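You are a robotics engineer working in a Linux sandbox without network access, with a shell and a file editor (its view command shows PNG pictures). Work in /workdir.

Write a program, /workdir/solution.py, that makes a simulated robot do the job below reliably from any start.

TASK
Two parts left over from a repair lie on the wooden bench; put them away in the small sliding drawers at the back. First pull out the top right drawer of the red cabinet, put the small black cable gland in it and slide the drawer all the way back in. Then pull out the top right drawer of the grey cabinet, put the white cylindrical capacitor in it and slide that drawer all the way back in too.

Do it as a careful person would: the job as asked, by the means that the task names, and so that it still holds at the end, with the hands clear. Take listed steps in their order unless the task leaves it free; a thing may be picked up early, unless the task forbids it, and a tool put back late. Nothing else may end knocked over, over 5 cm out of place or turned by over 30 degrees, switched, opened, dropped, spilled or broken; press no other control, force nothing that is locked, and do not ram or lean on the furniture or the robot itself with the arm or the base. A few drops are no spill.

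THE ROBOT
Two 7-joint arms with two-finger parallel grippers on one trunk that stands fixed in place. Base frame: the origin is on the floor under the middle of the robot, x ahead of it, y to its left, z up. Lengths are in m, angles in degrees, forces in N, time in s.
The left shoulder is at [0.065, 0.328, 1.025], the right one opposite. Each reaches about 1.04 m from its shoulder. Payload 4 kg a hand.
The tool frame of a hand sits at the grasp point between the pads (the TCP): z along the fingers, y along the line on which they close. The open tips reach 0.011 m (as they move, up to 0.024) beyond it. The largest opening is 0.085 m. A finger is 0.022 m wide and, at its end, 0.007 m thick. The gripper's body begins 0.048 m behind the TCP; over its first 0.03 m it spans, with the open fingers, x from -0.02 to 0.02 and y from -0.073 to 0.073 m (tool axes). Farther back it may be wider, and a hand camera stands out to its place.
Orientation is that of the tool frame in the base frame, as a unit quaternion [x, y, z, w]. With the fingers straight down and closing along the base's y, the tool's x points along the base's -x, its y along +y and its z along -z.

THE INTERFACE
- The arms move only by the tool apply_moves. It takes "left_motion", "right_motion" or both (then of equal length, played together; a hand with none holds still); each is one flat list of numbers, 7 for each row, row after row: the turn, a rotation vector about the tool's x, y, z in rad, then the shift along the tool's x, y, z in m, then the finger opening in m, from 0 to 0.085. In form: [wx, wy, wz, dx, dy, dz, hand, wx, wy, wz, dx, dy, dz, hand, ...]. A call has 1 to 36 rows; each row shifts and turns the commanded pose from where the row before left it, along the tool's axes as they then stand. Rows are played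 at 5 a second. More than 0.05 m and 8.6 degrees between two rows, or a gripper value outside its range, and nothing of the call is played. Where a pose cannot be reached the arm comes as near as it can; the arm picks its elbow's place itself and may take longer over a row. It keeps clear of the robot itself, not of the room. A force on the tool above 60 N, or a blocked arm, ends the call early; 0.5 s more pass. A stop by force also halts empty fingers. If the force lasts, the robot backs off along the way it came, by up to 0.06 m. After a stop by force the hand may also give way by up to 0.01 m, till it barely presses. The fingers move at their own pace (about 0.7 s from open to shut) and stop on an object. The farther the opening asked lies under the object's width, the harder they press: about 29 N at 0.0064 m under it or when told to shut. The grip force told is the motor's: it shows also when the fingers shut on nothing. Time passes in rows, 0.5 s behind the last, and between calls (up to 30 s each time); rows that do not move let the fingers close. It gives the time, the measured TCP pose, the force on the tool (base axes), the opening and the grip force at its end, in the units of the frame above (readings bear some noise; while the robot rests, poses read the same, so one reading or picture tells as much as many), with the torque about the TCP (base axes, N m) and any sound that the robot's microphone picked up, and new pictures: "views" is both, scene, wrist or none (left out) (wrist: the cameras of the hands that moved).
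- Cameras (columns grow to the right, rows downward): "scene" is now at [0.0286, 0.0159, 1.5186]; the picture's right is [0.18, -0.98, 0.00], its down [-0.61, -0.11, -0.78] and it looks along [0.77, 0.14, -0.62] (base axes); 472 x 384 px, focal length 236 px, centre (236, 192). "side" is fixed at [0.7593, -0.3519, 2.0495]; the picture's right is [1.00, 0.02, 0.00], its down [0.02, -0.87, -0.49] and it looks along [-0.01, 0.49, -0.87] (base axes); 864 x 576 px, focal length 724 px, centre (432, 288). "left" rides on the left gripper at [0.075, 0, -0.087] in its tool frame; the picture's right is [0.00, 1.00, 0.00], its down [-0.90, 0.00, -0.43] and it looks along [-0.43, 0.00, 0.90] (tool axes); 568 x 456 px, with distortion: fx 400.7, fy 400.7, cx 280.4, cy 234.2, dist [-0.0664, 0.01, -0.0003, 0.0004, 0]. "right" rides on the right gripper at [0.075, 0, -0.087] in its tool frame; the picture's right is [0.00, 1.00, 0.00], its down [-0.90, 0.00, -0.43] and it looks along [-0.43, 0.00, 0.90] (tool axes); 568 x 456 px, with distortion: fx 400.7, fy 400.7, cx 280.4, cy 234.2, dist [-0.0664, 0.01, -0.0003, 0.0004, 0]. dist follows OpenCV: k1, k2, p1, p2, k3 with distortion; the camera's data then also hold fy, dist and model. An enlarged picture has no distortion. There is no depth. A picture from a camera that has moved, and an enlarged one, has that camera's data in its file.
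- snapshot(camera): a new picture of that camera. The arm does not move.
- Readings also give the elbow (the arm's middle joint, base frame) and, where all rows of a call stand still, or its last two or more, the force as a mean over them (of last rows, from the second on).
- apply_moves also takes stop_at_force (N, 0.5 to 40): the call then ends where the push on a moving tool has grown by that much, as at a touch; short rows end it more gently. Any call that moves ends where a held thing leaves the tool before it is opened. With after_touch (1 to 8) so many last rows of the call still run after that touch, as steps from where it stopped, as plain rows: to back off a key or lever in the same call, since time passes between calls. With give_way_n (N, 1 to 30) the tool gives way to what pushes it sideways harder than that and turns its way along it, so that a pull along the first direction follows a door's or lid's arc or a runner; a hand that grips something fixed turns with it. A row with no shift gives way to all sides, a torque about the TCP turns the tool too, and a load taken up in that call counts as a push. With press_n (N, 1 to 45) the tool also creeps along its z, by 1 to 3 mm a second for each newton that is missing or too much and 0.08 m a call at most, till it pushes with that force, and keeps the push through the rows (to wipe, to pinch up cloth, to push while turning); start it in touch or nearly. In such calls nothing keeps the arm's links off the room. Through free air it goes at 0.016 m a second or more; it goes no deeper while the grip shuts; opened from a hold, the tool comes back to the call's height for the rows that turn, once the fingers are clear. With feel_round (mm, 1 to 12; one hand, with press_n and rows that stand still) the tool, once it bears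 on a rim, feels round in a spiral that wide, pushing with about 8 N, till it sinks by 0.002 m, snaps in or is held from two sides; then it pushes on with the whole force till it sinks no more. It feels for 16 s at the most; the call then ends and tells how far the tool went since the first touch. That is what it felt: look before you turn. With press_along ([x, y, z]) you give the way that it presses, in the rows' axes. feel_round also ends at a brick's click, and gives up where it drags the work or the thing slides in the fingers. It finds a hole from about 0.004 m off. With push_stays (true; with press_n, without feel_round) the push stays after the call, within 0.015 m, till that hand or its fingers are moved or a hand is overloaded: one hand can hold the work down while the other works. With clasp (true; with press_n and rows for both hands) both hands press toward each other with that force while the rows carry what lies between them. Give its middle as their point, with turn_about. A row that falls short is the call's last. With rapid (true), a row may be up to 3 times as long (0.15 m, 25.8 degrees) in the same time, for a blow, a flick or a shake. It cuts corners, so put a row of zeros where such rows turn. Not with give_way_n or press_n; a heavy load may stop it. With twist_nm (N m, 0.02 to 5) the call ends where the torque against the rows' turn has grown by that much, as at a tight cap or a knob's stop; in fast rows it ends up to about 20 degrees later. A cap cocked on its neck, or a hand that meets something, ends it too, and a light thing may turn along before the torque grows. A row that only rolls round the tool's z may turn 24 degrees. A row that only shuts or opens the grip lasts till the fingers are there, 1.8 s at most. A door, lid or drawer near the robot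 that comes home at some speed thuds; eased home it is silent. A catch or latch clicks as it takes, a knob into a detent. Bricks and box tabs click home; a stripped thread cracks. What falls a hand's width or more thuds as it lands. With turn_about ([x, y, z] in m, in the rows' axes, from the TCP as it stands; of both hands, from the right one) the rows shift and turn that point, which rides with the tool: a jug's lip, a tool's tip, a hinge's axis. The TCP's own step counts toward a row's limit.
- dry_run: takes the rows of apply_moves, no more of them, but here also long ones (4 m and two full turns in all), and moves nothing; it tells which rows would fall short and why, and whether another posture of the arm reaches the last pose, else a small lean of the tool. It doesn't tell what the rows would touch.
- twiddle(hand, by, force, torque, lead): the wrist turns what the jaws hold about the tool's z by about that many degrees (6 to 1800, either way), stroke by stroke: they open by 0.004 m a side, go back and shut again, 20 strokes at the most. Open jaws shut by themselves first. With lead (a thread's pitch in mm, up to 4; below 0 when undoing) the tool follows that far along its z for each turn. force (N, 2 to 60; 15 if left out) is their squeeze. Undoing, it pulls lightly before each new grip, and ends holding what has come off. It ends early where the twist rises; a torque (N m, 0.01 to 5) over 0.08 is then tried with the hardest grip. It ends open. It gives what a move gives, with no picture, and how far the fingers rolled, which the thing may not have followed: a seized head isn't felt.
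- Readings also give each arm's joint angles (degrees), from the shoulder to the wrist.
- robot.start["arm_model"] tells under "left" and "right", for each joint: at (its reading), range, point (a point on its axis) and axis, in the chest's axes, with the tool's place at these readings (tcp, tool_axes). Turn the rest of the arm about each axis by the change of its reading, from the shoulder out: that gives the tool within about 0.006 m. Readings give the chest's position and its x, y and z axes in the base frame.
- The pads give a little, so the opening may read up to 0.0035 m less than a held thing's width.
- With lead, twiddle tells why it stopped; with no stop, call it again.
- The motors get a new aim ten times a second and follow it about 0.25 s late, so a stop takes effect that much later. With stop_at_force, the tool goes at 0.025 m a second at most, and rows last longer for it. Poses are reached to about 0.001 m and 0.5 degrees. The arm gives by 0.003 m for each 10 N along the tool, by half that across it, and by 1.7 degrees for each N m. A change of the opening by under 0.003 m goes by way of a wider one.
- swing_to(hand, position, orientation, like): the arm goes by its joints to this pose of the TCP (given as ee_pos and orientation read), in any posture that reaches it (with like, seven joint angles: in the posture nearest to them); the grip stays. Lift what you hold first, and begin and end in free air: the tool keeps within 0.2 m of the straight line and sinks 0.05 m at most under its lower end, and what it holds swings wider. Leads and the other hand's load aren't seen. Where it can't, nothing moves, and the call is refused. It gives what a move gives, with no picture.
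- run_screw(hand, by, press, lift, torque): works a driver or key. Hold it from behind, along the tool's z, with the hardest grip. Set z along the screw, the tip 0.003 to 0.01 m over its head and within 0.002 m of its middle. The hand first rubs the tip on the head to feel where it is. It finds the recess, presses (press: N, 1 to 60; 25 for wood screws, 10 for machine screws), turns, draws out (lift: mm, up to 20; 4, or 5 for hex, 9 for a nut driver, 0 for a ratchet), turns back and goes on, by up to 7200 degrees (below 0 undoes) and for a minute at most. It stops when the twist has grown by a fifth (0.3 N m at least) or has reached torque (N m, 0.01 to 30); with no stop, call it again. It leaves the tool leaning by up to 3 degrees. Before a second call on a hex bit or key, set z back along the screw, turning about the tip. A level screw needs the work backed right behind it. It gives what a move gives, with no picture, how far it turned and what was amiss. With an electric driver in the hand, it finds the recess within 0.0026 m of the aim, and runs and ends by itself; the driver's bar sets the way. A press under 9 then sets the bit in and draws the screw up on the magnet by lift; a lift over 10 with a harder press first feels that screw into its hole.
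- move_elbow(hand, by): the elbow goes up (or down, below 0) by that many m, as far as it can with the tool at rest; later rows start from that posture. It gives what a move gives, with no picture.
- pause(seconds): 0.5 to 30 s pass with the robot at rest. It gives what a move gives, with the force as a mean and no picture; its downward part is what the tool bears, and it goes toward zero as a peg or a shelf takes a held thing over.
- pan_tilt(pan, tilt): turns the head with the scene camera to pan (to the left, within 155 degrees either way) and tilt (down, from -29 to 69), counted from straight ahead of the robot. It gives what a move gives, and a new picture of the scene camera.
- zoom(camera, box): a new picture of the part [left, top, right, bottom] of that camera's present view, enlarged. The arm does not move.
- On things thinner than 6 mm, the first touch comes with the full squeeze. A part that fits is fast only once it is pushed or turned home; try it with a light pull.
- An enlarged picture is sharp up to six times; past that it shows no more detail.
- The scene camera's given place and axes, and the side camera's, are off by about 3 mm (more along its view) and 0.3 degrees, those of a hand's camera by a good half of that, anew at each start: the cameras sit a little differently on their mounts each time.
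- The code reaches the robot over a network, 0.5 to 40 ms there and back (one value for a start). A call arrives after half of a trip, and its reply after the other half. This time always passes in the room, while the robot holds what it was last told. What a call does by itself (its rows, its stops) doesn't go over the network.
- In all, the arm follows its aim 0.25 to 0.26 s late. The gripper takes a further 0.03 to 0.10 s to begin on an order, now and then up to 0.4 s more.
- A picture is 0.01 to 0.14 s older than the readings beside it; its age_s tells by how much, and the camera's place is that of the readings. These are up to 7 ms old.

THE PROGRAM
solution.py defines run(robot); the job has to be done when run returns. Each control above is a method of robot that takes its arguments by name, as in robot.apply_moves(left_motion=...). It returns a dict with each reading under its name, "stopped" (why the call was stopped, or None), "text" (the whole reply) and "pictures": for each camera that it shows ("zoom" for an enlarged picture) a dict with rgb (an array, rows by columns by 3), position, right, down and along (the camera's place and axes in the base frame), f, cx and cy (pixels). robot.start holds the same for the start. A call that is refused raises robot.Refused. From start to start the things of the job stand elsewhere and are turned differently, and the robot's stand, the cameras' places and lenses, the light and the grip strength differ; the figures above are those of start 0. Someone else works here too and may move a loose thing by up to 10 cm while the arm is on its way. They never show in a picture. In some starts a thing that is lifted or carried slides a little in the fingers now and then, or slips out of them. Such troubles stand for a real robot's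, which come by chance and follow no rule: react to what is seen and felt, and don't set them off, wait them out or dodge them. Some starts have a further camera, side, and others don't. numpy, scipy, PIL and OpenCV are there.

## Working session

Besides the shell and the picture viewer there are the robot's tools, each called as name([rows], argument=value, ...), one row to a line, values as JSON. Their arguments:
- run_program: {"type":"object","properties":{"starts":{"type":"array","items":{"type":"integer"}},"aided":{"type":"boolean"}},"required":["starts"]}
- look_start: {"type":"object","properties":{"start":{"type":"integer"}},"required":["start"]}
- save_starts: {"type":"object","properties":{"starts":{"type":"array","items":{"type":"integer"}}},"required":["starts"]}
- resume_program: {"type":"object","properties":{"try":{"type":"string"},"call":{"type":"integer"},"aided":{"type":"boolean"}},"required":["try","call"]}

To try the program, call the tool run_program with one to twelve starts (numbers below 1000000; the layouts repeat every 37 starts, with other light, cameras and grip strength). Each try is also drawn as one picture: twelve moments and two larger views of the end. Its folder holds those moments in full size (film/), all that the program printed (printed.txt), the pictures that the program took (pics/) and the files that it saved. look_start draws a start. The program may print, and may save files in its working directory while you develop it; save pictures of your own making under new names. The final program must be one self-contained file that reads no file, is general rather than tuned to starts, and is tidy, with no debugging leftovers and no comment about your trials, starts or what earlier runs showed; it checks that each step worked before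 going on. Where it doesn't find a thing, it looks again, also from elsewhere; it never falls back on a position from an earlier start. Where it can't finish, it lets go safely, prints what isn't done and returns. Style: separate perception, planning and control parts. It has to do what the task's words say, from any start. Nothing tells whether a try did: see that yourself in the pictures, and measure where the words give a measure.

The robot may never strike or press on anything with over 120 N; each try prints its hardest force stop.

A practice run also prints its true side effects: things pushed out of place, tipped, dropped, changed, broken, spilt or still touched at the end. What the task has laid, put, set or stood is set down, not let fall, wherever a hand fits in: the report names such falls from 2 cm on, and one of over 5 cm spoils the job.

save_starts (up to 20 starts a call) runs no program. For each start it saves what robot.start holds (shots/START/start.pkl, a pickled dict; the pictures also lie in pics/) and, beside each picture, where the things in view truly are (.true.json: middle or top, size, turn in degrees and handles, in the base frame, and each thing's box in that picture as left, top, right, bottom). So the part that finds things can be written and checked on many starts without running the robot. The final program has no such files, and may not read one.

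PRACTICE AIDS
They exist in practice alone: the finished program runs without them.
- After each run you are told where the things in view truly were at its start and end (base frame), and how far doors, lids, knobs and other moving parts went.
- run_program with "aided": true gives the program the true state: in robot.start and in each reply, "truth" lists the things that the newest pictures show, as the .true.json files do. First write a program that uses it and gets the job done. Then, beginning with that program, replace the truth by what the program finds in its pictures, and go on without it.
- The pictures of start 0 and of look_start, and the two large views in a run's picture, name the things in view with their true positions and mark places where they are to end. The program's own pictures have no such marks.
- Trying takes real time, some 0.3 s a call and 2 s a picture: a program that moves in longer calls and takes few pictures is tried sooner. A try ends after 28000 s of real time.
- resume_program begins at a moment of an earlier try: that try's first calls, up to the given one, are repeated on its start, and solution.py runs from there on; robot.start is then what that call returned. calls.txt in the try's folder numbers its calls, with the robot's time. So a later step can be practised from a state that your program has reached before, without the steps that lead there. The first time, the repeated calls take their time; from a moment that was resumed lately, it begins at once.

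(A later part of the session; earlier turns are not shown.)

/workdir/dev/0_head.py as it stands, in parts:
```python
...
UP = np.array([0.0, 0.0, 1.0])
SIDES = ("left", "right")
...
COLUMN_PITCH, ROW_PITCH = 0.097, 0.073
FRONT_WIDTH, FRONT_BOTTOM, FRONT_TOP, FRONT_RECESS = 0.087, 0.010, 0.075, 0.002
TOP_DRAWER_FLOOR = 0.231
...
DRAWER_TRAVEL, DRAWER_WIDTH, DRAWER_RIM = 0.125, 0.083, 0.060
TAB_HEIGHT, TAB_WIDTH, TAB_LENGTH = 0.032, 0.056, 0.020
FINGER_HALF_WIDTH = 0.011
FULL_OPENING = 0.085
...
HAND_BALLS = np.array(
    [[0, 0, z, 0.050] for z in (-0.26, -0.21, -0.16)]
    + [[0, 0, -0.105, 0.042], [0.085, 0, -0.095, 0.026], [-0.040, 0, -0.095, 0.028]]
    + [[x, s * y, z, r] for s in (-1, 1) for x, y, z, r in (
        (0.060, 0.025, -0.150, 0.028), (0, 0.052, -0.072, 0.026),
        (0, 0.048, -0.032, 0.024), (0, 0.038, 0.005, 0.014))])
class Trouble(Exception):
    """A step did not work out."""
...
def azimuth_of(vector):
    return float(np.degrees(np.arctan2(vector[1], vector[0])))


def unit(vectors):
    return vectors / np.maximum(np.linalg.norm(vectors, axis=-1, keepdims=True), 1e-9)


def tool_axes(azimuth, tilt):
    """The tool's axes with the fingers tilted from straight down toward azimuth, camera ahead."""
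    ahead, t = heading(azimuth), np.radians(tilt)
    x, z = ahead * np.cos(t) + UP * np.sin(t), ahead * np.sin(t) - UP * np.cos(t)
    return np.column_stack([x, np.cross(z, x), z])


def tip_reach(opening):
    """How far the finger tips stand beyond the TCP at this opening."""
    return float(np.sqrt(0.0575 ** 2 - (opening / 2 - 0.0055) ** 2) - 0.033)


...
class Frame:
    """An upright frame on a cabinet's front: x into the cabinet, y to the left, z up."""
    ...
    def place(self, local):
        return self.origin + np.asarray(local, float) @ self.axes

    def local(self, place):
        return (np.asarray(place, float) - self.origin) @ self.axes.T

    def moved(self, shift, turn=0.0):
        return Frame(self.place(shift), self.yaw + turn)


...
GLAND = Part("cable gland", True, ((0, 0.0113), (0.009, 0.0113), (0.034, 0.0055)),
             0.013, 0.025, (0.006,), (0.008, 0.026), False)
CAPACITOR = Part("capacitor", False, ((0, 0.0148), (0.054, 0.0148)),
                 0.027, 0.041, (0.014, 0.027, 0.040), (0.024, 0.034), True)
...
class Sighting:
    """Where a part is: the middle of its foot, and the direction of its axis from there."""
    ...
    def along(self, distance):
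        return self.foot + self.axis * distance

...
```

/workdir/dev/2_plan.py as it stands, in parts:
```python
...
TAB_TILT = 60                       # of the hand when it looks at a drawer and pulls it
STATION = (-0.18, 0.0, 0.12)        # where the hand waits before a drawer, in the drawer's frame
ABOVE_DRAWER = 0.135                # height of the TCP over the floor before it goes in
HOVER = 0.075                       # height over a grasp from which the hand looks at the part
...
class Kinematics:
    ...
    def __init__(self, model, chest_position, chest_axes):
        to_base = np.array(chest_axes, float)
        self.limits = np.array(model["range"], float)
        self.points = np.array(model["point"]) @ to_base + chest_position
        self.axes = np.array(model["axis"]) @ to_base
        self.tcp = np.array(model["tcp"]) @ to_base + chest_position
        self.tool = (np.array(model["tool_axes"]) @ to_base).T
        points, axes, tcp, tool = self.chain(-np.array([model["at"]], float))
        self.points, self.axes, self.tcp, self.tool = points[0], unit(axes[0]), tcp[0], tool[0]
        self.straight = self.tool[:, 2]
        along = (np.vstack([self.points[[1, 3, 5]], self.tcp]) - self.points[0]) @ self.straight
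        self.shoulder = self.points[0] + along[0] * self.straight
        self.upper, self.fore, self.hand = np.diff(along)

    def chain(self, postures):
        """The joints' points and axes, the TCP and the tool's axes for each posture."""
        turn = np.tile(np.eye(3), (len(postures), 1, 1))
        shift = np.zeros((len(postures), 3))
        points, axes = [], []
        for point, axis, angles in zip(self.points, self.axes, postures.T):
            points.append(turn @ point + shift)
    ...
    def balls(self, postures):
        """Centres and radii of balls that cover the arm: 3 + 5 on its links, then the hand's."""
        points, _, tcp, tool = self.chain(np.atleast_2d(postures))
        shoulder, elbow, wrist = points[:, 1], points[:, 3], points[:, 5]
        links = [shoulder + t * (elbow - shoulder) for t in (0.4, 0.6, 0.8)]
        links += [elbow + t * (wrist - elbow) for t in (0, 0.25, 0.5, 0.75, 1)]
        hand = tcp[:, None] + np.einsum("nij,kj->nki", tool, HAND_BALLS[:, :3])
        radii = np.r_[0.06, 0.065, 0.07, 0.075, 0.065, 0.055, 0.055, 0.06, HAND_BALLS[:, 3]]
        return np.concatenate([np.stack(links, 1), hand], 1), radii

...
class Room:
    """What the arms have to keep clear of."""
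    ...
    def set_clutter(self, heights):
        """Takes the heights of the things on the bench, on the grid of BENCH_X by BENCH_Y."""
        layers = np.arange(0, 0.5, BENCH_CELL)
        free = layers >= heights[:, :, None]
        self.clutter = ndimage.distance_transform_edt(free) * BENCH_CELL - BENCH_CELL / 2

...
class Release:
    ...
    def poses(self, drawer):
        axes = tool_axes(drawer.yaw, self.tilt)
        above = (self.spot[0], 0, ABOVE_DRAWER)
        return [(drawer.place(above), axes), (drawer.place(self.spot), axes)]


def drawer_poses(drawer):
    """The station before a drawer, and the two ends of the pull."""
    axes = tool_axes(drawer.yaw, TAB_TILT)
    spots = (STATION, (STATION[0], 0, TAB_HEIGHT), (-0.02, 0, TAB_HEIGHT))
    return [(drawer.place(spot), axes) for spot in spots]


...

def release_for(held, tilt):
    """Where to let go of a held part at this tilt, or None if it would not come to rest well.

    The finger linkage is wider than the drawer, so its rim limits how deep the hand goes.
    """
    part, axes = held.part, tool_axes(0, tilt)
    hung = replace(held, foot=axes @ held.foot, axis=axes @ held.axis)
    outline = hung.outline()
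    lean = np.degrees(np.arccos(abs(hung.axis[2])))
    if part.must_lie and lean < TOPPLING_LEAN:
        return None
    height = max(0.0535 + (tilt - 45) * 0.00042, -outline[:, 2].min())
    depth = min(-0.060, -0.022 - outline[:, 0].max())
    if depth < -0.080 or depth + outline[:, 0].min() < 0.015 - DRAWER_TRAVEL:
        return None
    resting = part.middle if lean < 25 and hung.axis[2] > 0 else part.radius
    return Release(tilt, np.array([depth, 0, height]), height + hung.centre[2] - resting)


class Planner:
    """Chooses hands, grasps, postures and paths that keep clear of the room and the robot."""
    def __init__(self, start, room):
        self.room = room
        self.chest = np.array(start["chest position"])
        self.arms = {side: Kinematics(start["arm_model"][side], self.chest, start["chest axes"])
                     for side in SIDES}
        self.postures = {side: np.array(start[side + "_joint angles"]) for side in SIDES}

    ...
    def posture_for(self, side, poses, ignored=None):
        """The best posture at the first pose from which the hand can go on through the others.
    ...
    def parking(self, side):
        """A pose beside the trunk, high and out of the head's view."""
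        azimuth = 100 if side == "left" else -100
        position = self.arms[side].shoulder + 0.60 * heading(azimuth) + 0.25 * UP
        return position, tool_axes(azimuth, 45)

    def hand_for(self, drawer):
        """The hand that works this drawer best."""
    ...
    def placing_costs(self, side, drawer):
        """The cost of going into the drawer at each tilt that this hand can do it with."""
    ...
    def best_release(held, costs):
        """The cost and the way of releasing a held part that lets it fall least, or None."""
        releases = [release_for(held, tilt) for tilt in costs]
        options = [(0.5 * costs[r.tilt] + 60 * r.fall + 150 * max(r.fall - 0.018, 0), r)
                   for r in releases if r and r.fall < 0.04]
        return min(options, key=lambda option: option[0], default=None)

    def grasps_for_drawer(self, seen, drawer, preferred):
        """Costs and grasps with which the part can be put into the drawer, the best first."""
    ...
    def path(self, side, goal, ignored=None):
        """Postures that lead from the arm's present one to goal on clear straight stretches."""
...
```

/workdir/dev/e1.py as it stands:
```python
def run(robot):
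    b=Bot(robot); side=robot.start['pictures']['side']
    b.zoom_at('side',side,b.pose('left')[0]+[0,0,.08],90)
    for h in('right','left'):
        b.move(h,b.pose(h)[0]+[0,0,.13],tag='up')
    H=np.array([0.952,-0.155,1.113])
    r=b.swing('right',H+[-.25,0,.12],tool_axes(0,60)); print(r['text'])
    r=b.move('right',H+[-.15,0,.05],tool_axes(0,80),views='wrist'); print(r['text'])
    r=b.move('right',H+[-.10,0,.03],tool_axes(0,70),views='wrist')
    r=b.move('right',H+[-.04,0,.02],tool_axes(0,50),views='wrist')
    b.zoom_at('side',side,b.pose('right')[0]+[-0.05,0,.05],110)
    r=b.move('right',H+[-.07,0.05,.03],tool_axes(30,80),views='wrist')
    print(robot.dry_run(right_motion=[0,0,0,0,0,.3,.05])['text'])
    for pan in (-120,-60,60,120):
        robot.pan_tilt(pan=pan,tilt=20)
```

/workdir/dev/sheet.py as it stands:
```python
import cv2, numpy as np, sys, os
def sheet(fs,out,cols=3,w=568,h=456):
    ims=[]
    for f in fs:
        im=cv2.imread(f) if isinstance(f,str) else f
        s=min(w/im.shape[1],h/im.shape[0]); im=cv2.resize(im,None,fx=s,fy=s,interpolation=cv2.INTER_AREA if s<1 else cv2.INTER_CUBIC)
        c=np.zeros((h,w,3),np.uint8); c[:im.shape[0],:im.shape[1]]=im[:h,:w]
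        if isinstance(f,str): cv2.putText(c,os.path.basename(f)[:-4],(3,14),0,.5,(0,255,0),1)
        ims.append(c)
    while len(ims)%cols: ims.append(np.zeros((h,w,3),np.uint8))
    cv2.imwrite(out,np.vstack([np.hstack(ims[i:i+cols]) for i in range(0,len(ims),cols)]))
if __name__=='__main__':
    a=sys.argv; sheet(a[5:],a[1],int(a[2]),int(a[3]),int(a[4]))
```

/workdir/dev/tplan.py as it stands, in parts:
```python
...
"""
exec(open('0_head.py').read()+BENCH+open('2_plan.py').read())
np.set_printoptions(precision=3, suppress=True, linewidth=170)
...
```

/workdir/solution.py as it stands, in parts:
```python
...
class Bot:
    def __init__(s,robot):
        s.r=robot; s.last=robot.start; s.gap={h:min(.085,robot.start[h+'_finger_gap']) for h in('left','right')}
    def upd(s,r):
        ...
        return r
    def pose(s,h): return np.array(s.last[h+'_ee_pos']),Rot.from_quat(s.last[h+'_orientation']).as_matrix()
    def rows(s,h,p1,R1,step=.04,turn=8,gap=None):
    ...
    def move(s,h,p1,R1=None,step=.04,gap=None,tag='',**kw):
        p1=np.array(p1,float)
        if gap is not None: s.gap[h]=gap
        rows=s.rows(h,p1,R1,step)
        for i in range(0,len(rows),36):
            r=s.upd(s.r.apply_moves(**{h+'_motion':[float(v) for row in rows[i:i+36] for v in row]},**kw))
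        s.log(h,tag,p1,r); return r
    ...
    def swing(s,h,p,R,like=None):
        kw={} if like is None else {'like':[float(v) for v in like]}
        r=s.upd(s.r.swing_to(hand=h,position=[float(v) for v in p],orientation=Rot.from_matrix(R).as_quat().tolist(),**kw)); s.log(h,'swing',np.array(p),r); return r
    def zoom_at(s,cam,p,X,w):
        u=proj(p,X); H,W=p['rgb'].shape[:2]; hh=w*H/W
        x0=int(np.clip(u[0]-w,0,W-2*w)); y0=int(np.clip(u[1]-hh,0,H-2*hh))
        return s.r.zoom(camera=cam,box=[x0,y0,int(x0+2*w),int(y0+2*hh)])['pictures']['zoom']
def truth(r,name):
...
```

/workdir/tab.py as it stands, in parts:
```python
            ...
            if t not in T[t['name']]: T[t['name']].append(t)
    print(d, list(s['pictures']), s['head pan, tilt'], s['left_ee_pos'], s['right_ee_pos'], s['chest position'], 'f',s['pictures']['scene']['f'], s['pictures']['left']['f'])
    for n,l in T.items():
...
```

View /workdir/pics/a.png

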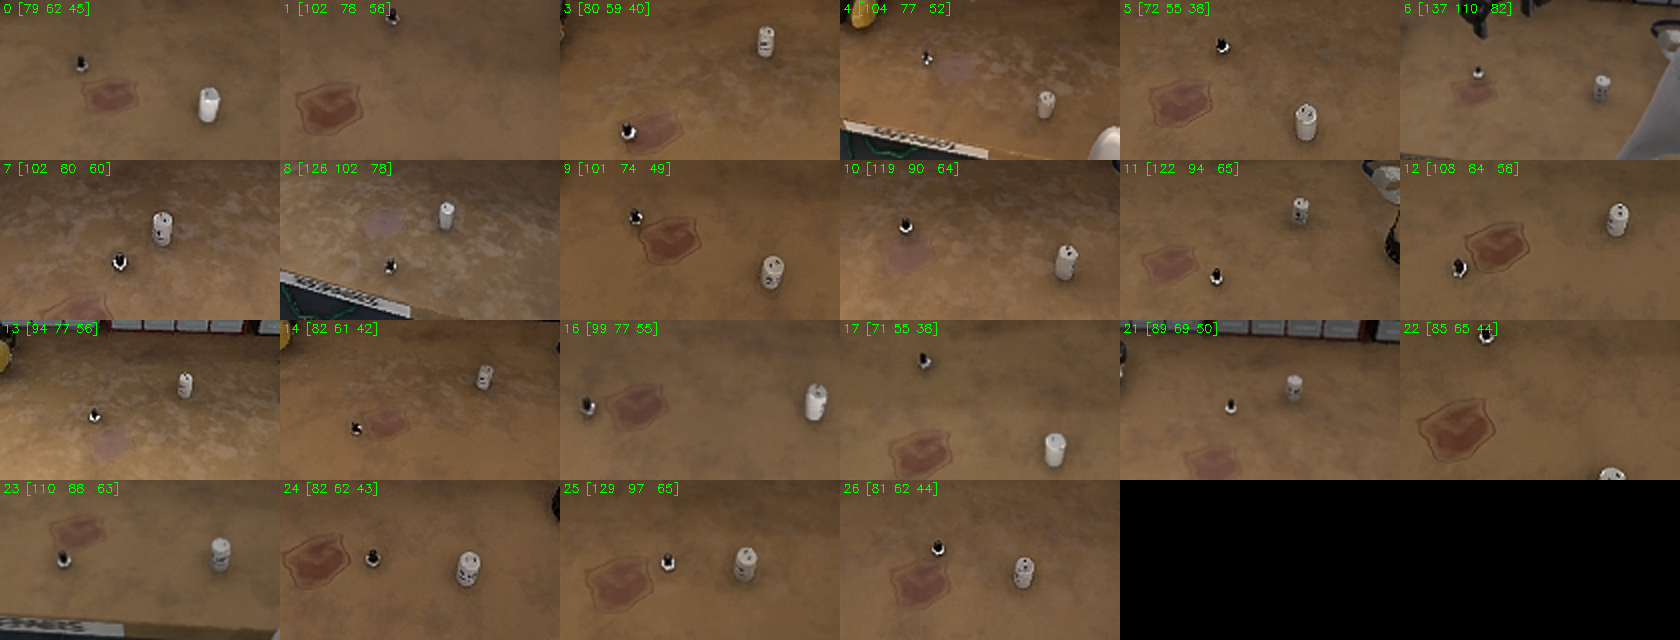

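```bash
cd /workdir/dev; python3 - <<'E'
s=open('2_plan.py').read()
s=s.replace("ABOVE_DRAWER = 0.135                # height of the TCP over the floor before it goes in","ABOVE_DRAWER = 0.145                # height of the TCP over the floor before it goes in")
s=s.replace("above = (self.spot[0], 0, ABOVE_DRAWER)","above = (self.spot[0] - 0.025, 0, ABOVE_DRAWER)")
s=s.replace("""        self.upper, self.fore, self.hand = np.diff(along)
""","""        self.upper, self.fore, self.hand = np.diff(along)
        self.hand_balls = HAND_BALLS

    def carry(self, held):
        \"\"\"Counts a part, given in the tool frame, as a piece of the hand; None empties the hand.\"\"\"
        load = [[*held.along(t * held.part.length), held.part.radius] for t in (0.1, 0.9)] if held else []
        self.hand_balls = np.vstack([HAND_BALLS, *load])
""")
s=s.replace("tool, HAND_BALLS[:, :3])","tool, self.hand_balls[:, :3])").replace("0.06, HAND_BALLS[:, 3]]","0.06, self.hand_balls[:, 3]]")
open('2_plan.py','w').write(s)
E
cat > 1a_picture.py <<'E'
# ======================================================================================
# Perception
# ======================================================================================

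# The grid on which the bench is mapped, in the frame of the red cabinet.
BENCH_CELL = 0.0125
BENCH_X = np.arange(-0.75, 0.001, BENCH_CELL)
BENCH_Y = np.arange(-1.2, 1.201, BENCH_CELL)


class Picture:
    """A picture with its camera. Pixel places count from the middle of the first pixel."""

    def __init__(self, data):
        self.rgb = np.asarray(data["rgb"], np.float32)
        self.height, self.width = self.rgb.shape[:2]
        self.position = np.array(data["position"], float)
        self.axes = np.array([data["right"], data["down"], data["along"]], float)
        self.focal = np.array([data["f"], data.get("fy", data["f"])], float)
        self.centre = np.array([data["cx"], data["cy"]], float) - 0.5
        self.distortion = np.array(data.get("dist", np.zeros(5)), float)

    def project(self, points):
        seen = (np.asarray(points, float) - self.position) @ self.axes.T
        x, y = np.moveaxis(np.clip(seen[..., :2] / np.maximum(seen[..., 2:], 1e-3), -2, 2), -1, 0)
        k1, k2, p1, p2, k3 = self.distortion
        r2 = x * x + y * y
        gain = 1 + r2 * (k1 + r2 * (k2 + r2 * k3))
        bent = (x * gain + 2 * p1 * x * y + p2 * (r2 + 2 * x * x),
                y * gain + 2 * p2 * x * y + p1 * (r2 + 2 * y * y))
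        return np.stack(bent, -1) * self.focal + self.centre

    def ray(self, pixel):
        flat = (np.asarray(pixel, float) - self.centre) / self.focal
        straight = cv2.undistortPoints(flat.reshape(1, 1, 2), np.eye(3), self.distortion)[0, 0]
        return unit(np.append(straight, 1) @ self.axes)

    def at_height(self, pixel, height):
        ray = self.ray(pixel)
        return self.position + ray * (height - self.position[2]) / min(ray[2], -0.05)

    def scale(self, point):
        """Pixels for each metre at this point."""
        return self.focal[0] / max((point - self.position) @ self.axes[2], 0.02)

    def shows(self, points):
        pixels = self.project(points)
        return np.all((pixels >= 1) & (pixels <= [self.width - 2, self.height - 2]), -1)

    def sample(self, image, points):
        """The values of an image of this picture's size at a 2-D array of points."""
        pixels = self.project(points).astype(np.float32)
        return cv2.remap(image, pixels[..., 0], pixels[..., 1], cv2.INTER_LINEAR)

    def box_around(self, points, least_width=0):
        """A box of the picture's shape, inside it, that covers these points as far as it can."""
        pixels = self.project(points).reshape(-1, 2)
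        size = np.array([self.width, self.height], float)
        box = size * min(max(*(np.ptp(pixels, axis=0) / size), least_width / self.width), 1)
        corner = np.clip((pixels.min(0) + pixels.max(0) - box) / 2, 0, size - box)
        return [int(v) for v in (*corner, *(corner + box))]


E
cat > 3_control.py <<'E'
# ======================================================================================
# Control
# ======================================================================================

TOUCH_FORCE = 3.5
PICK_OPENING = 0.070
TAB_OPENING = 0.064         # the fingers straddle the tab and bear on the drawer's front alone
ATTEMPTS = 6


class Lost(Trouble):
    """The part has left the hand."""


class Body:
    """The robot's controls, with the latest readings and the poses the hands were last sent to."""

    def __init__(self, robot):
        self.robot = robot
        self.readings = dict(robot.start)
        self.aims = {side: self.pose(side) for side in SIDES}
        self.openings = {side: FULL_OPENING for side in SIDES}

    def call(self, control, **arguments):
        try:
            reply = getattr(self.robot, control)(**arguments)
        except self.robot.Refused as refusal:
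            raise Trouble("%s was refused: %s" % (control, refusal)) from None
        self.readings.update({name: value for name, value in reply.items() if value is not None})
        return reply

    def pose(self, side):
        return (np.array(self.readings[side + "_ee_pos"], float),
                Rotation.from_quat(self.readings[side + "_orientation"]).as_matrix())

    def posture(self, side):
        return np.array(self.readings[side + "_joint angles"], float)

    def gap(self, side):
        return self.readings[side + "_finger_gap"]

    def look(self, camera):
        return Picture(self.call("snapshot", camera=camera)["pictures"][camera])

    def zoom(self, camera, box):
        return Picture(self.call("zoom", camera=camera, box=box)["pictures"]["zoom"])

    def turn_head(self, pan, tilt):
        reply = self.call("pan_tilt", pan=float(np.clip(pan, -150, 150)), tilt=float(np.clip(tilt, -25, 68)))
        return Picture(reply["pictures"]["scene"])

    def play(self, side, rows, **options):
        """Plays rows of turns and shifts; returns why they were stopped, if they were."""
        motion = [float(value) for row in rows for value in (*row, self.openings[side])]
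        return self.call("apply_moves", **{side + "_motion": motion}, **options)["stopped"]

    def grip(self, side, opening):
        self.openings[side] = float(np.clip(opening, 0, FULL_OPENING))
        self.play(side, np.zeros((5, 6)))
        return self.gap(side)

    def line(self, side, position, axes=None, step=0.02, guard=None):
        """Moves the TCP straight to a position. With guard, a push that great ends the move,
        and the answer tells whether it did."""
        start, start_axes = self.aims[side]
        axes = start_axes if axes is None else axes
        shift, turn = position - start, Rotation.from_matrix(start_axes.T @ axes).as_rotvec()
        count = int(np.clip(np.ceil(max(np.linalg.norm(shift) / step, np.linalg.norm(turn) / 0.1)), 1, 34))
        frames = start_axes @ Rotation.from_rotvec(np.outer(np.arange(count) / count, turn)).as_matrix()
        rows = [np.r_[turn, shift @ frame] / count for frame in frames]
        if guard:
            stopped = self.play(side, rows, stop_at_force=guard)
        else:
            stopped = self.play(side, rows + [np.zeros(6)])
        reached = self.pose(side)[0]
        if not stopped and np.linalg.norm(reached - position) < 0.006:
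            self.aims[side] = (np.array(position, float), axes)
            return False
        if guard and stopped and "as much as was asked" in stopped:
            share = np.clip((reached - start) @ shift / (shift @ shift), 0, 1)
            self.aims[side] = (start + share * shift, start_axes @ Rotation.from_rotvec(share * turn).as_matrix())
            return True
        self.aims[side] = self.pose(side)
        raise Trouble("the %s hand did not get there: %s" % (side, stopped or "it fell short"))

    def shift(self, side, by, **options):
        return self.line(side, self.aims[side][0] + by, **options)

    def swing(self, side, position, axes, posture):
        reply = self.call("swing_to", hand=side, position=position.tolist(), like=posture.tolist(),
                          orientation=Rotation.from_matrix(axes).as_quat().tolist())
        if reply["stopped"]:
            self.aims[side] = self.pose(side)
            raise Trouble("the %s arm was stopped: %s" % (side, reply["stopped"]))
        self.aims[side] = (np.array(position, float), axes)


class Job:
    def __init__(self, robot):
        self.body = Body(robot)
        self.room = Room(level=min(self.body.pose(side)[0][2] for side in SIDES) + 0.02)
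        self.planner = Planner(robot.start, self.room)
        self.eyes = Eyes(self.body, robot.start["head pan, tilt"][0])
        self.parked = set()
        self.drawers = {}

    # ---- moving about

    def update_planner(self):
        self.planner.postures = {side: self.body.posture(side) for side in SIDES}

    def travel(self, side, poses, ignored=None):
        """Takes the hand to the first of these poses, in a posture that suits them all."""
        self.update_planner()
        option = self.planner.posture_for(side, poses, ignored)
        if option is None:
            raise Trouble("the %s hand cannot get to its place" % side)
        corners = self.planner.path(side, option[1], ignored)
        stops = np.vstack([np.linspace(a, b, int(np.abs(b - a).max() / 40) + 2)[1:]
                           for a, b in zip(corners, corners[1:])])
        _, _, positions, axes = self.planner.arms[side].chain(stops)
        positions[-1], axes[-1] = poses[0]
        self.parked.discard(side)
        for stop in zip(positions, axes, stops):
            self.body.swing(side, *stop)

    def park(self, *sides):
        for side in sides:
            if side not in self.parked:
                self.travel(side, [self.planner.parking(side)])
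                self.parked.add(side)

    def take_turn(self, side):
        self.park(*(other for other in SIDES if other != side))

    def get_ready(self):
        """Takes the arms up and out of the view, and finds the cabinets."""
        for side in SIDES:
            self.body.shift(side, 0.09 * UP, step=0.01)
        self.park(*SIDES)
        cabinets = self.eyes.find_cabinets()
        self.room.row, self.room.level = cabinets["red"], cabinets["red"].origin[2]
        self.drawers = {colour: cabinet.moved((0, -1.5 * COLUMN_PITCH, TOP_DRAWER_FLOOR))
                        for colour, cabinet in cabinets.items()}

    def survey(self, parts):
        """Maps the bench with the arms out of the view, and finds these parts on it."""
        self.park(*SIDES)
        self.room.parts = self.eyes.find_parts(self.room.row, parts)
        shoulders = [arm.shoulder for arm in self.planner.arms.values()]
        self.room.set_clutter(self.eyes.map_bench(self.room.row, self.room.parts.values(), shoulders))

    # ---- drawers

    def go_to_station(self, side, colour):
        self.take_turn(side)
        poses = drawer_poses(self.drawers[colour])
        if np.linalg.norm(self.body.aims[side][0] - poses[0][0]) < 0.16 and self.faces(side, poses[0][1]):
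            self.body.line(side, *poses[0])
        else:
            self.travel(side, poses)

    def faces(self, side, axes):
        return Rotation.from_matrix(self.body.aims[side][1].T @ axes).magnitude() < np.radians(35)

    def at_tab(self, drawer, distance, opening):
        """The TCP's place when the open fingers' foremost corners are this far before a shut drawer."""
        tilt = np.radians(TAB_TILT)
        ahead = tip_reach(opening) * np.sin(tilt) + FINGER_HALF_WIDTH * np.cos(tilt)
        return drawer.place((FRONT_RECESS - ahead - distance, 0, TAB_HEIGHT - 0.001))

    def pinch_tab(self, side):
        if abs(self.body.grip(side, TAB_WIDTH - 0.012) - TAB_WIDTH) > 0.004:
            raise Trouble("the fingers missed the drawer's tab")

    def open_drawer(self, side, colour):
        """Pulls the drawer out. Returns the TCP's place at which the fingers bear on it when shut."""
        body = self.body
        self.go_to_station(side, colour)
        body.grip(side, 0.078)
        drawer = self.drawers[colour] = self.eyes.refine_drawer(side, self.drawers[colour])
        inward, across, _ = drawer.axes
        body.line(side, self.at_tab(drawer, 0.04, TAB_WIDTH), tool_axes(drawer.yaw, TAB_TILT))
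        if body.line(side, self.at_tab(drawer, 0.007, TAB_WIDTH), step=0.005, guard=TOUCH_FORCE):
            body.shift(side, -0.007 * inward)
        self.pinch_tab(side)
        for _ in range(2):
            body.shift(side, across * ((body.pose(side)[0] - body.aims[side][0]) @ across))
        drawer = drawer.moved((0, drawer.local(body.pose(side)[0])[1], 0))
        body.grip(side, TAB_OPENING)
        if not body.line(side, self.at_tab(drawer, -0.012, TAB_OPENING), step=0.002, guard=TOUCH_FORCE):
            raise Trouble("the drawer's front is not where it was seen")
        home = body.pose(side)[0]
        drawer = self.drawers[colour] = drawer.moved(((home - self.at_tab(drawer, 0, TAB_OPENING)) @ inward, 0, 0))
        body.line(side, self.at_tab(drawer, 0.003, TAB_WIDTH))
        self.pinch_tab(side)
        start = body.pose(side)[0]
        self.room.open_drawers[colour] = drawer
        body.shift(side, -(DRAWER_TRAVEL - 0.012) * inward, step=0.005, guard=25)
        body.line(side, self.at_tab(drawer, DRAWER_TRAVEL + 0.009, TAB_WIDTH), step=0.002, guard=6)
        pulled, held = (start - body.pose(side)[0]) @ inward, abs(body.gap(side) - TAB_WIDTH) < 0.004
        body.grip(side, 0.078)
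        body.shift(side, -0.025 * inward)
        self.go_to_station(side, colour)
        if not held or pulled < DRAWER_TRAVEL - 0.006:
            raise Trouble("the drawer did not come out")
        return home

    def shut_drawer(self, side, colour, home):
        body, drawer = self.body, self.drawers[colour]
        inward = drawer.axes[0]
        self.go_to_station(side, colour)
        body.grip(side, TAB_OPENING + 0.004)
        body.line(side, self.at_tab(drawer, DRAWER_TRAVEL + 0.035, TAB_OPENING))
        if not body.line(side, self.at_tab(drawer, 0.012, TAB_OPENING), step=0.005, guard=10):
            body.grip(side, TAB_OPENING)
            body.line(side, self.at_tab(drawer, -0.008, TAB_OPENING), step=0.002, guard=5)
        left_open = (home - body.pose(side)[0]) @ inward
        body.line(side, self.at_tab(drawer, left_open + 0.035, TAB_OPENING), step=0.008)
        self.go_to_station(side, colour)
        if abs(left_open) > 0.0025:
            raise Trouble("the drawer stopped %.0f mm from shut" % (1000 * left_open))
        self.room.open_drawers.pop(colour, None)

    # ---- parts

    def holds(self, side, part):
        return part.widths[0] < self.body.gap(side) < part.widths[1]

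    def pick(self, part, choose):
        """Picks the part up with the grasp that choose gives for a sighting of it."""
        body = self.body
        for _ in range(4):
            self.update_planner()
            grasp = choose(self.room.parts[part])
            side = grasp.side
            self.take_turn(side)
            self.travel(side, grasp.poses(), part)
            body.grip(side, PICK_OPENING)
            expected = self.room.parts.pop(part)
            seen = self.room.parts[part] = self.eyes.check_part(side, expected, self.room.level)
            grasp = adjusted(grasp, expected, seen)
            if grasp:
                break
        else:
            raise Trouble("the %s does not stay where it is seen" % part.name)
        hover, spot = (position for position, _ in grasp.poses())
        body.line(side, spot + 0.045 * UP, grasp.axes, step=0.01)
        if body.line(side, spot, step=0.005, guard=TOUCH_FORCE):
            body.shift(side, 0.003 * UP)
        del self.room.parts[part]
        if body.aims[side][0][2] < spot[2] + 0.008:
            body.grip(side, 0)
        if not self.holds(side, part):
            body.grip(side, PICK_OPENING)
            body.line(side, hover)
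            raise Trouble("the fingers missed the %s" % part.name)
        self.planner.arms[side].carry(grasp.held)
        return grasp

    def put_in(self, grasp, colour):
        body, side, drawer = self.body, grasp.side, self.drawers[colour]
        body.line(side, grasp.poses()[0][0], step=0.01)
        self.update_planner()
        release = self.planner.best_release(grasp.held, self.planner.placing_costs(side, drawer))[1]
        poses = release.poses(drawer)
        self.travel(side, poses)
        self.eyes.check_held(side, grasp.held)
        above, spot = poses[0][0], poses[1][0]
        if not self.holds(side, grasp.held.part):
            raise Lost("the %s slipped out" % grasp.held.part.name)
        if not body.line(side, spot + 0.015 * UP, step=0.005, guard=TOUCH_FORCE):
            body.line(side, spot - 0.014 * UP, step=0.002, guard=TOUCH_FORCE)
        if body.aims[side][0][2] > spot[2] + 0.02:
            body.line(side, above)
            raise Trouble("something is in the way of the hand over the drawer")
        body.shift(side, np.clip(spot[2] - body.aims[side][0][2], 0.002, 0.005) * UP)
        body.grip(side, body.gap(side) + 0.008)
        self.planner.arms[side].carry(None)
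        body.line(side, above, step=0.008)

    def put_away(self, part, colour, on_bench):
        self.survey(on_bench)
        self.update_planner()
        side = self.planner.hand_for(self.drawers[colour])
        home = self.open_drawer(side, colour)
        empty = self.body.look(side)
        grasp = self.pick(part, lambda seen: self.planner.grasps_for_drawer(seen, self.drawers[colour], side)[0][1])
        self.put_in(grasp, colour)
        self.go_to_station(side, colour)
        self.body.grip(side, 0.078)
        self.body.look(side)
        self.shut_drawer(side, colour, home)
        self.body.look(side)


def run(robot):
    job = Job(robot)
    job.get_ready()
    job.put_away(GLAND, "red", (GLAND, CAPACITOR))
    job.put_away(CAPACITOR, "grey", (CAPACITOR,))
    job.park(*SIDES)
E
python3 - <<'E'
s=open('/workdir/dev/2_plan.py').read()
s=s.replace('''def release_for(held, tilt):''','''def adjusted(grasp, expected, seen):
    """The grasp carried over to a newer sighting of its part, or None if the two differ too much."""
    turn = 0.0 if seen.standing else (azimuth_of(seen.axis) - azimuth_of(expected.axis) + 180) % 360 - 180
    if seen.standing != expected.standing or np.linalg.norm(seen.centre - expected.centre) > 0.02 or abs(turn) > 20:
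        return None
    axes = tool_axes(grasp.azimuth + turn, grasp.tilt)
    return replace(grasp, position=seen.foot - axes @ grasp.held.foot, azimuth=grasp.azimuth + turn)


def release_for(held, tilt):''')
open('/workdir/dev/2_plan.py','w').write(s)
E
cat > trace.py <<'E'


# ---- development trace
np.set_printoptions(precision=4, suppress=True, linewidth=200)
_call = Body.call
def _traced(self, control, **a):
    import sys
    who = [f.f_code.co_name for f in (sys._getframe(i) for i in range(1, 5)) if f.f_code.co_name not in ('play', 'run')]
    self.n = getattr(self, 'n', 0) + 1
    try:
        r = _call(self, control, **a)
    except Trouble as e:
        print(self.n, who, 'REFUSED', e); raise
    side = a.get('hand') or ('left' if 'left_motion' in a else 'right' if 'right_motion' in a else None)
    if side:
        print(self.n, '%.0fs' % r['time_s'], '<'.join(who[:3]), side[0], self.pose(side)[0], 'F', r[side + '_ft_force'], 'gap', r[side + '_finger_gap'],
              'q', np.round(self.posture(side)).astype(int), ('like d%.0f' % np.abs(self.posture(side) - a['like']).max()) if 'like' in a else '',
              ('TOUCH' if 'as much as was asked' in r['stopped'] else 'STOP ' + r['stopped']) if r['stopped'] else '', [l for l in r['text'].split('\n') if 'sound' in l or 'heard' in l] or '')
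    else:
        print(self.n, '<'.join(who[:3]), control, a)
    return r
Body.call = _traced
E
cat > aided.py <<'E'
class Eyes:
    def __init__(self, body, pan):
        self.body=body; self.pan=pan; self.T={}
    def truth(self):
        for t in self.body.readings.get('truth',[]): self.T[t['name']]=t
        return self.T
    def find_cabinets(self):
        self.truth(); wide=self.body.turn_head(self.pan,38); T=self.truth(); C={}
        for k,n in (('red','third'),('grey','second')):
            t=T[n+' top right small parts cabinet drawer']; yaw=azimuth_of(-np.array(t['axis']))
            C[k]=Frame(np.array(t['handles'][0]),yaw).moved((0.008,1.5*COLUMN_PITCH,-TAB_HEIGHT-TOP_DRAWER_FLOOR))
            print('cab',k,C[k].origin,C[k].yaw)
            self.body.zoom('scene',wide.box_around(C[k].place([[0,y,z] for y in(-.28,.28) for z in(-.05,.38)])))
        return C
    def sight(self,p):
        t=self.truth()[p.name]; print('true',t['name'],t['centre'],t['tilt'],t['yaw']); return Sighting(p,np.array([*t['centre'][:2],0.85]),UP)
    def find_parts(self,row,parts):
        c=row.place((-.3,.1,0)); self.wide=wide=self.body.turn_head(azimuth_of(c),42)
        S={p:self.sight(p) for p in parts}
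        if len(parts)==2:
            for p,s in S.items():
                self.body.zoom('scene',wide.box_around(s.centre+[[.04,0.05,0]],160))
                self.body.zoom('scene',wide.box_around([s.centre],80))
        return S
    def map_bench(self,row,seen,shoulders):
        X,Y=np.meshgrid(BENCH_X,BENCH_Y,indexing='ij'); H=np.zeros(X.shape)
        for x,y in ((-.37,-.2945),(-.402,-.4375)): H[(np.abs(X-x)<.08)&(np.abs(Y-y)<.06)]=.29
        return H
    def refine_drawer(self,side,d):
        self.body.look(side); return d
    def check_part(self,side,expected,level):
        self.body.look(side); return self.sight(expected.part)
    def check_held(self,side,held):
        self.body.look(side); print('held',held.foot,held.axis,[ (t['name'],t['centre'],t['tilt']) for t in self.body.readings.get('truth',[]) if t['name']==held.part.name])


E
cat 0_head.py 1a_picture.py aided.py 2_plan.py 3_control.py trace.py > ../solution.py
```

```text
(no output)
```

run_program(starts=[0], aided=true)

```text
start 0: the program ran to its end; ended at 225 s after 122 calls; force stops 0; side effects: none; picture: runs/006_start0/film.png
truly, at the start (base frame, m): third top right small parts cabinet drawer middle [1.035, -0.155, 1.098], slid to 0.0 (shut 0.0, open 0.125); cable gland middle [0.623, 0.221, 0.867], turned -157.0 degrees; third top right small parts cabinet drawer inside top [1.037, -0.155, 1.081], turned -90.0 degrees; second top right small parts cabinet drawer middle [1.035, 0.275, 1.098], slid to 0.0 (shut 0.0, open 0.125); capacitor middle [0.561, -0.02, 0.881], turned 109.0 degrees; second top right small parts cabinet drawer inside top [1.037, 0.275, 1.081], turned -90.0 degrees; returned pump middle [0.558, -0.447, 0.99], turned -105.0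 degrees; returned pump middle [0.59, -0.304, 0.99], turned -70.0 degrees
truly, at the end (base frame, m): third top right small parts cabinet drawer middle [1.035, -0.155, 1.098], slid to -0.0 (shut 0.0, open 0.125); cable gland middle [1.038, -0.156, 1.098], turned -157.0 degrees; second top right small parts cabinet drawer middle [1.035, 0.275, 1.098], slid to -0.0 (shut 0.0, open 0.125); capacitor middle [1.018, 0.268, 1.096], turned 96.0 degrees
truly, parts that move: third top right small parts cabinet drawer slides from 0 (shut) to 125 (open) mm: 0 at the start, 0 to 124.8 on the way, -0 at the end; second top right small parts cabinet drawer slides from 0 (shut) to 125 (open) mm: 0 at the start, 0 to 124.8 on the way, -0 at the end; fourth top third small parts cabinet drawer slides from 0 (shut) to 125 (open) mm: 0 at the start, 0 to 0 on the way, 0 at the end; fourth top second small parts cabinet drawer slides from 0 (shut) to 125 (open) mm: 0 at the start, 0 to 0 on the way, 0 at the end; fourth top right small parts cabinet drawer slides from 0 (shut) to 125 (open) mm: 0 at the start, 0 to 0 on the way, 0 at the end; fourth top left small parts cabinet drawer slides from 0 (shut) to 125 (open) mm: 0 at the start, 0 to 0 on the way, 0 at the end; fourth second third small parts cabinet drawer slides from 0 (shut) to 125 (open) mm: 0 at the start, 0 to 0 on the way, 0 at the end; fourth second second small parts cabinet drawer slides from 0 (shut) to 125 (open) mm: 0 at the start, 0 to 0 on the way, 0 at the end
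, -0.9] gap 0.0292 q [13 35 17 50 -9 42  0] like d1  
102 _traced<look<check_held snapshot {'camera': 'left'}
held [-0.0136 -0.      0.0569] [ 0.2588  0.     -0.9659] [('capacitor', [0.882, 0.275, 1.207], 40)]
103 187s _traced<line<put_in l [0.8882 0.2741 1.1527] F [-1.3, -0.3, -1.3] gap 0.0292 q [ 12  39  15  55 -10  32   0]   
104 190s _traced<line<put_in l [0.8872 0.2744 1.1364] F [-0.4, 0.6, -0.1] gap 0.0292 q [ 12  39  15  58 -10  29   1]  TOUCH 
105 191s _traced<line<shift l [0.8871 0.2753 1.1393] F [-0.1, -0.5, -0.3] gap 0.0292 q [ 12  39  15  58 -10  29   1]   
106 193s _traced<grip<put_in l [0.8871 0.2752 1.1393] F [0.1, 0.6, -0.3] gap 0.0373 q [ 12  39  15  58 -10  29   1]   
107 196s _traced<line<put_in l [0.8627 0.2749 1.2266] F [-0.1, -0.2, 0.2] gap 0.0373 q [13 35 16 49 -9 42 -1]   
108 198s _traced<line<go_to_station l [0.778  0.2755 1.2011] F [0.8, 0.0, 0.5] gap 0.0373 q [19 20 18 82 -4 18 -2]   
109 200s _traced<grip<put_away l [0.7781 0.2755 1.2009] F [0.3, -0.1, 0.3] gap 0.078 q [19 20 18 82 -4 18 -2]   
110 _traced<look<put_away snapshot {'camera': 'left'}
111 201s _traced<line<go_to_station l [0.7781 0.2755 1.2009] F [0.2, 0.3, -0.2] gap 0.078 q [19 20 18 82 -4 18 -2]   
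112 202s _traced<grip<shut_drawer l [0.7781 0.2755 1.2009] F [0.7, -0.2, 1.3] gap 0.0678 q [19 20 18 82 -4 18 -2]   
113 204s _traced<line<shut_drawer l [0.7803 0.2759 1.1109] F [0.4, -0.5, -0.5] gap 0.0678 q [17 25 15 93 -5  3 -2]   
114 210s _traced<line<shut_drawer l [0.9302 0.2743 1.1129] F [0.0, -0.8, 0.4] gap 0.0678 q [10 45 11 56 -7 20 -1]   
115 212s _traced<grip<shut_drawer l [0.9301 0.2743 1.1126] F [0.3, -0.6, -0.8] gap 0.0639 q [10 45 11 56 -7 20 -1]   
116 214s _traced<line<shut_drawer l [0.9401 0.2748 1.1131] F [0.1, -0.7, 0.4] gap 0.0644 q [10 46 11 53 -7 21 -1]  TOUCH ['heard: click']
117 216s _traced<line<shut_drawer l [0.9055 0.274  1.1119] F [-1.8, -0.2, -0.9] gap 0.0638 q [11 41 12 64 -6 16 -1]   
118 218s _traced<line<go_to_station l [0.779  0.2735 1.2031] F [-0.9, -0.3, -0.2] gap 0.0638 q [19 20 17 82 -2 19 -4]   
119 _traced<look<put_away snapshot {'camera': 'left'}
120 220s _traced<swing<travel l [0.6488 0.6828 1.2272] F [0.5, -0.2, 0.1] gap 0.0638 q [-11  17  25  78  -7  31   1] like d1  
121 222s _traced<swing<travel l [0.3261 0.9194 1.2508] F [-0.1, -0.2, -0.2] gap 0.0638 q [-38  14  36  74 -12  44   6] like d2  
122 224s _traced<swing<travel l [-0.0449  0.9206  1.2743] F [-0.6, 0.7, -0.7] gap 0.0638 q [-66  11  45  72 -16  56  11] like d3
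```

```bash
cd /workdir; sed -i 's/who = \[f.f_code.co_name for f in (sys._getframe(i) for i in range(1, 5))/who = [f.f_code.co_name for f in (sys._getframe(i) for i in range(1, 4))/; s/who\[:3\]/who[:2]/g' dev/trace.py; sed 's/_traced<//; s/ F / /' runs/006_start0/printed.txt | sed -n '1,62p' | cut -c1-150 | grep -v "swing<travel" ; P=runs/006_start0/pics; python3 dev/sheet.py pics/a.png 5 380 305 $(ls $P/*_left.png $P/*_right.png | grep -v 000_ | sort)
```

```text
1 3s line<shift l [0.3732 0.3351 1.2201] [-0.1, -0.6, -0.2] gap 0.085 q [113 -29  67  75  29 114 144]   
2 6s line<shift r [ 0.3739 -0.3361  1.2186] [-0.2, -0.3, -0.2] gap 0.0855 q [109 -24  72  75  25 111 151]   
12 turn_head<find_cabinets pan_tilt {'pan': 10.6, 'tilt': 38.0}
cab red [ 0.96   -0.0095  0.85  ] 0.0
13 zoom<find_cabinets zoom {'camera': 'scene', 'box': [215, 87, 366, 210]}
cab grey [0.96   0.4205 0.85  ] 0.0
14 zoom<find_cabinets zoom {'camera': 'scene', 'box': [116, 87, 248, 194]}
15 turn_head<find_parts pan_tilt {'pan': 7.807775183044044, 'tilt': 42.0}
true cable gland [0.623, 0.221, 0.867] 0 -157.0
true capacitor [0.561, -0.02, 0.881] 0 109.0
16 zoom<find_parts zoom {'camera': 'scene', 'box': [112, 136, 272, 266]}
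17 zoom<find_parts zoom {'camera': 'scene', 'box': [162, 177, 242, 242]}
18 zoom<find_parts zoom {'camera': 'scene', 'box': [172, 151, 332, 281]}
19 zoom<find_parts zoom {'camera': 'scene', 'box': [225, 194, 305, 259]}
24 40s grip<open_drawer r [ 0.7805 -0.1554  1.2008] [-0.7, 0.3, 0.3] gap 0.0785 q [ 22  24   2  75  40  28 -47]   
25 look<refine_drawer snapshot {'camera': 'right'}
26 43s line<open_drawer r [ 0.8998 -0.1538  1.1111] [0.5, 0.3, -0.5] gap 0.0785 q [ 17  44   1  58  37  24 -44]   
27 45s line<open_drawer r [ 0.9324 -0.155   1.1118] [0.0, -0.2, 0.3] gap 0.0785 q [ 15  49  -3  48  35  28 -38]   
28 46s grip<pinch_tab r [ 0.9324 -0.1553  1.1114] [0.4, 1.1, 0.5] gap 0.0557 q [ 15  49  -3  48  35  28 -38]   
29 48s line<shift r [ 0.9327 -0.1553  1.1113] [-2.8, -1.4, 0.0] gap 0.0557 q [ 15  49  -3  47  35  29 -38]   
30 48s line<shift r [ 0.9327 -0.1557  1.1111] [0.2, -1.7, -0.6] gap 0.0557 q [ 15  49  -3  48  35  28 -38]   
31 50s grip<open_drawer r [ 0.9327 -0.1557  1.111 ] [-0.7, 0.6, -0.4] gap 0.0643 q [ 15  49  -4  48  35  28 -38]   
32 52s line<open_drawer r [ 0.9401 -0.1557  1.111 ] [-1.2, 0.3, -0.3] gap 0.0643 q [ 14  50  -4  45  34  30 -36]  TOUCH 
33 53s line<open_drawer r [ 0.9362 -0.1557  1.1116] [-0.4, 0.2, -0.4] gap 0.0643 q [ 14  50  -4  46  35  29 -37]   
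34 55s grip<pinch_tab r [ 0.9362 -0.1555  1.1114] [-0.5, 2.5, 0.0] gap 0.0554 q [ 14  50  -4  46  34  29 -37]   
35 60s line<shift r [ 0.822  -0.1555  1.111 ] [-0.5, 1.1, 0.4] gap 0.0554 q [ 27  33  13  78  41  15 -54]   
36 62s line<open_drawer r [ 0.8117 -0.1558  1.1109] [0.5, 1.1, 0.6] gap 0.0554 q [ 28  32  15  81  42  14 -56]  TOUCH 
37 64s grip<open_drawer r [ 0.8117 -0.1557  1.1108] [-0.4, -0.4, -0.6] gap 0.0788 q [ 29  32  16  80  42  14 -56]   
38 65s line<shift r [ 0.786  -0.1553  1.112 ] [-0.1, 0.1, 0.1] gap 0.0788 q [ 34  29  20  86  43  12 -59]   
39 67s line<go_to_station r [ 0.7783 -0.1567  1.2007] [-0.1, -1.5, -0.1] gap 0.0788 q [ 25  24   7  76  35  27 -45]   
40 look<put_away snapshot {'camera': 'right'}
43 72s grip<pick r [0.6143 0.2187 0.9672] [0.6, 0.5, 0.0] gap 0.0704 q [ 56  47   2  66  44  38 -69]   
44 look<check_part snapshot {'camera': 'right'}
true cable gland [0.623, 0.221, 0.867] 0 -157.0
45 74s line<pick r [0.6144 0.2195 0.9368] [0.7, -0.2, -0.5] gap 0.0704 q [ 57  49   4  68  45  35 -72]   
46 76s line<pick r [0.6148 0.2194 0.8916] [-0.2, -0.1, 0.3] gap 0.0704 q [ 59  53   8  70  47  30 -77]   
47 78s grip<pick r [0.615  0.219  0.8916] [0.3, 0.4, 0.8] gap 0.0143 q [ 59  53   8  70  47  30 -78]   
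48 80s line<put_in r [0.6147 0.2196 0.9664] [-1.0, 0.7, 0.1] gap 0.0143 q [ 56  48   1  66  45  39 -69]   
51 look<check_held snapshot {'camera': 'right'}
held [-0.0237 -0.      0.0357] [ 0.7071  0.     -0.7071] [('cable gland', [0.887, -0.155, 1.204], 10)]
52 89s line<put_in r [ 0.8989 -0.1546  1.1531] [-0.8, 0.1, 0.1] gap 0.0143 q [ 17  45   2  44  20  39 -26]   
53 92s line<put_in r [ 0.8992 -0.1554  1.1319] [0.2, -0.3, 1.2] gap 0.0143 q [ 17  45   2  47  20  36 -27]  TOUCH 
54 94s line<shift r [ 0.9    -0.1553  1.1365] [0.7, 0.7, -0.5] gap 0.0143 q [ 17  45   2  46  20  37 -27]   
55 96s grip<put_in r [ 0.8989 -0.1554  1.1366] [-0.3, 0.5, 0.2] gap 0.0226 q [ 17  45   2  46  20  37 -27]   
56 99s line<put_in r [ 0.8734 -0.1561  1.228 ] [-0.9, -0.3, -0.1] gap 0.0226 q [ 17  42   0  36  18  50 -22]   
```

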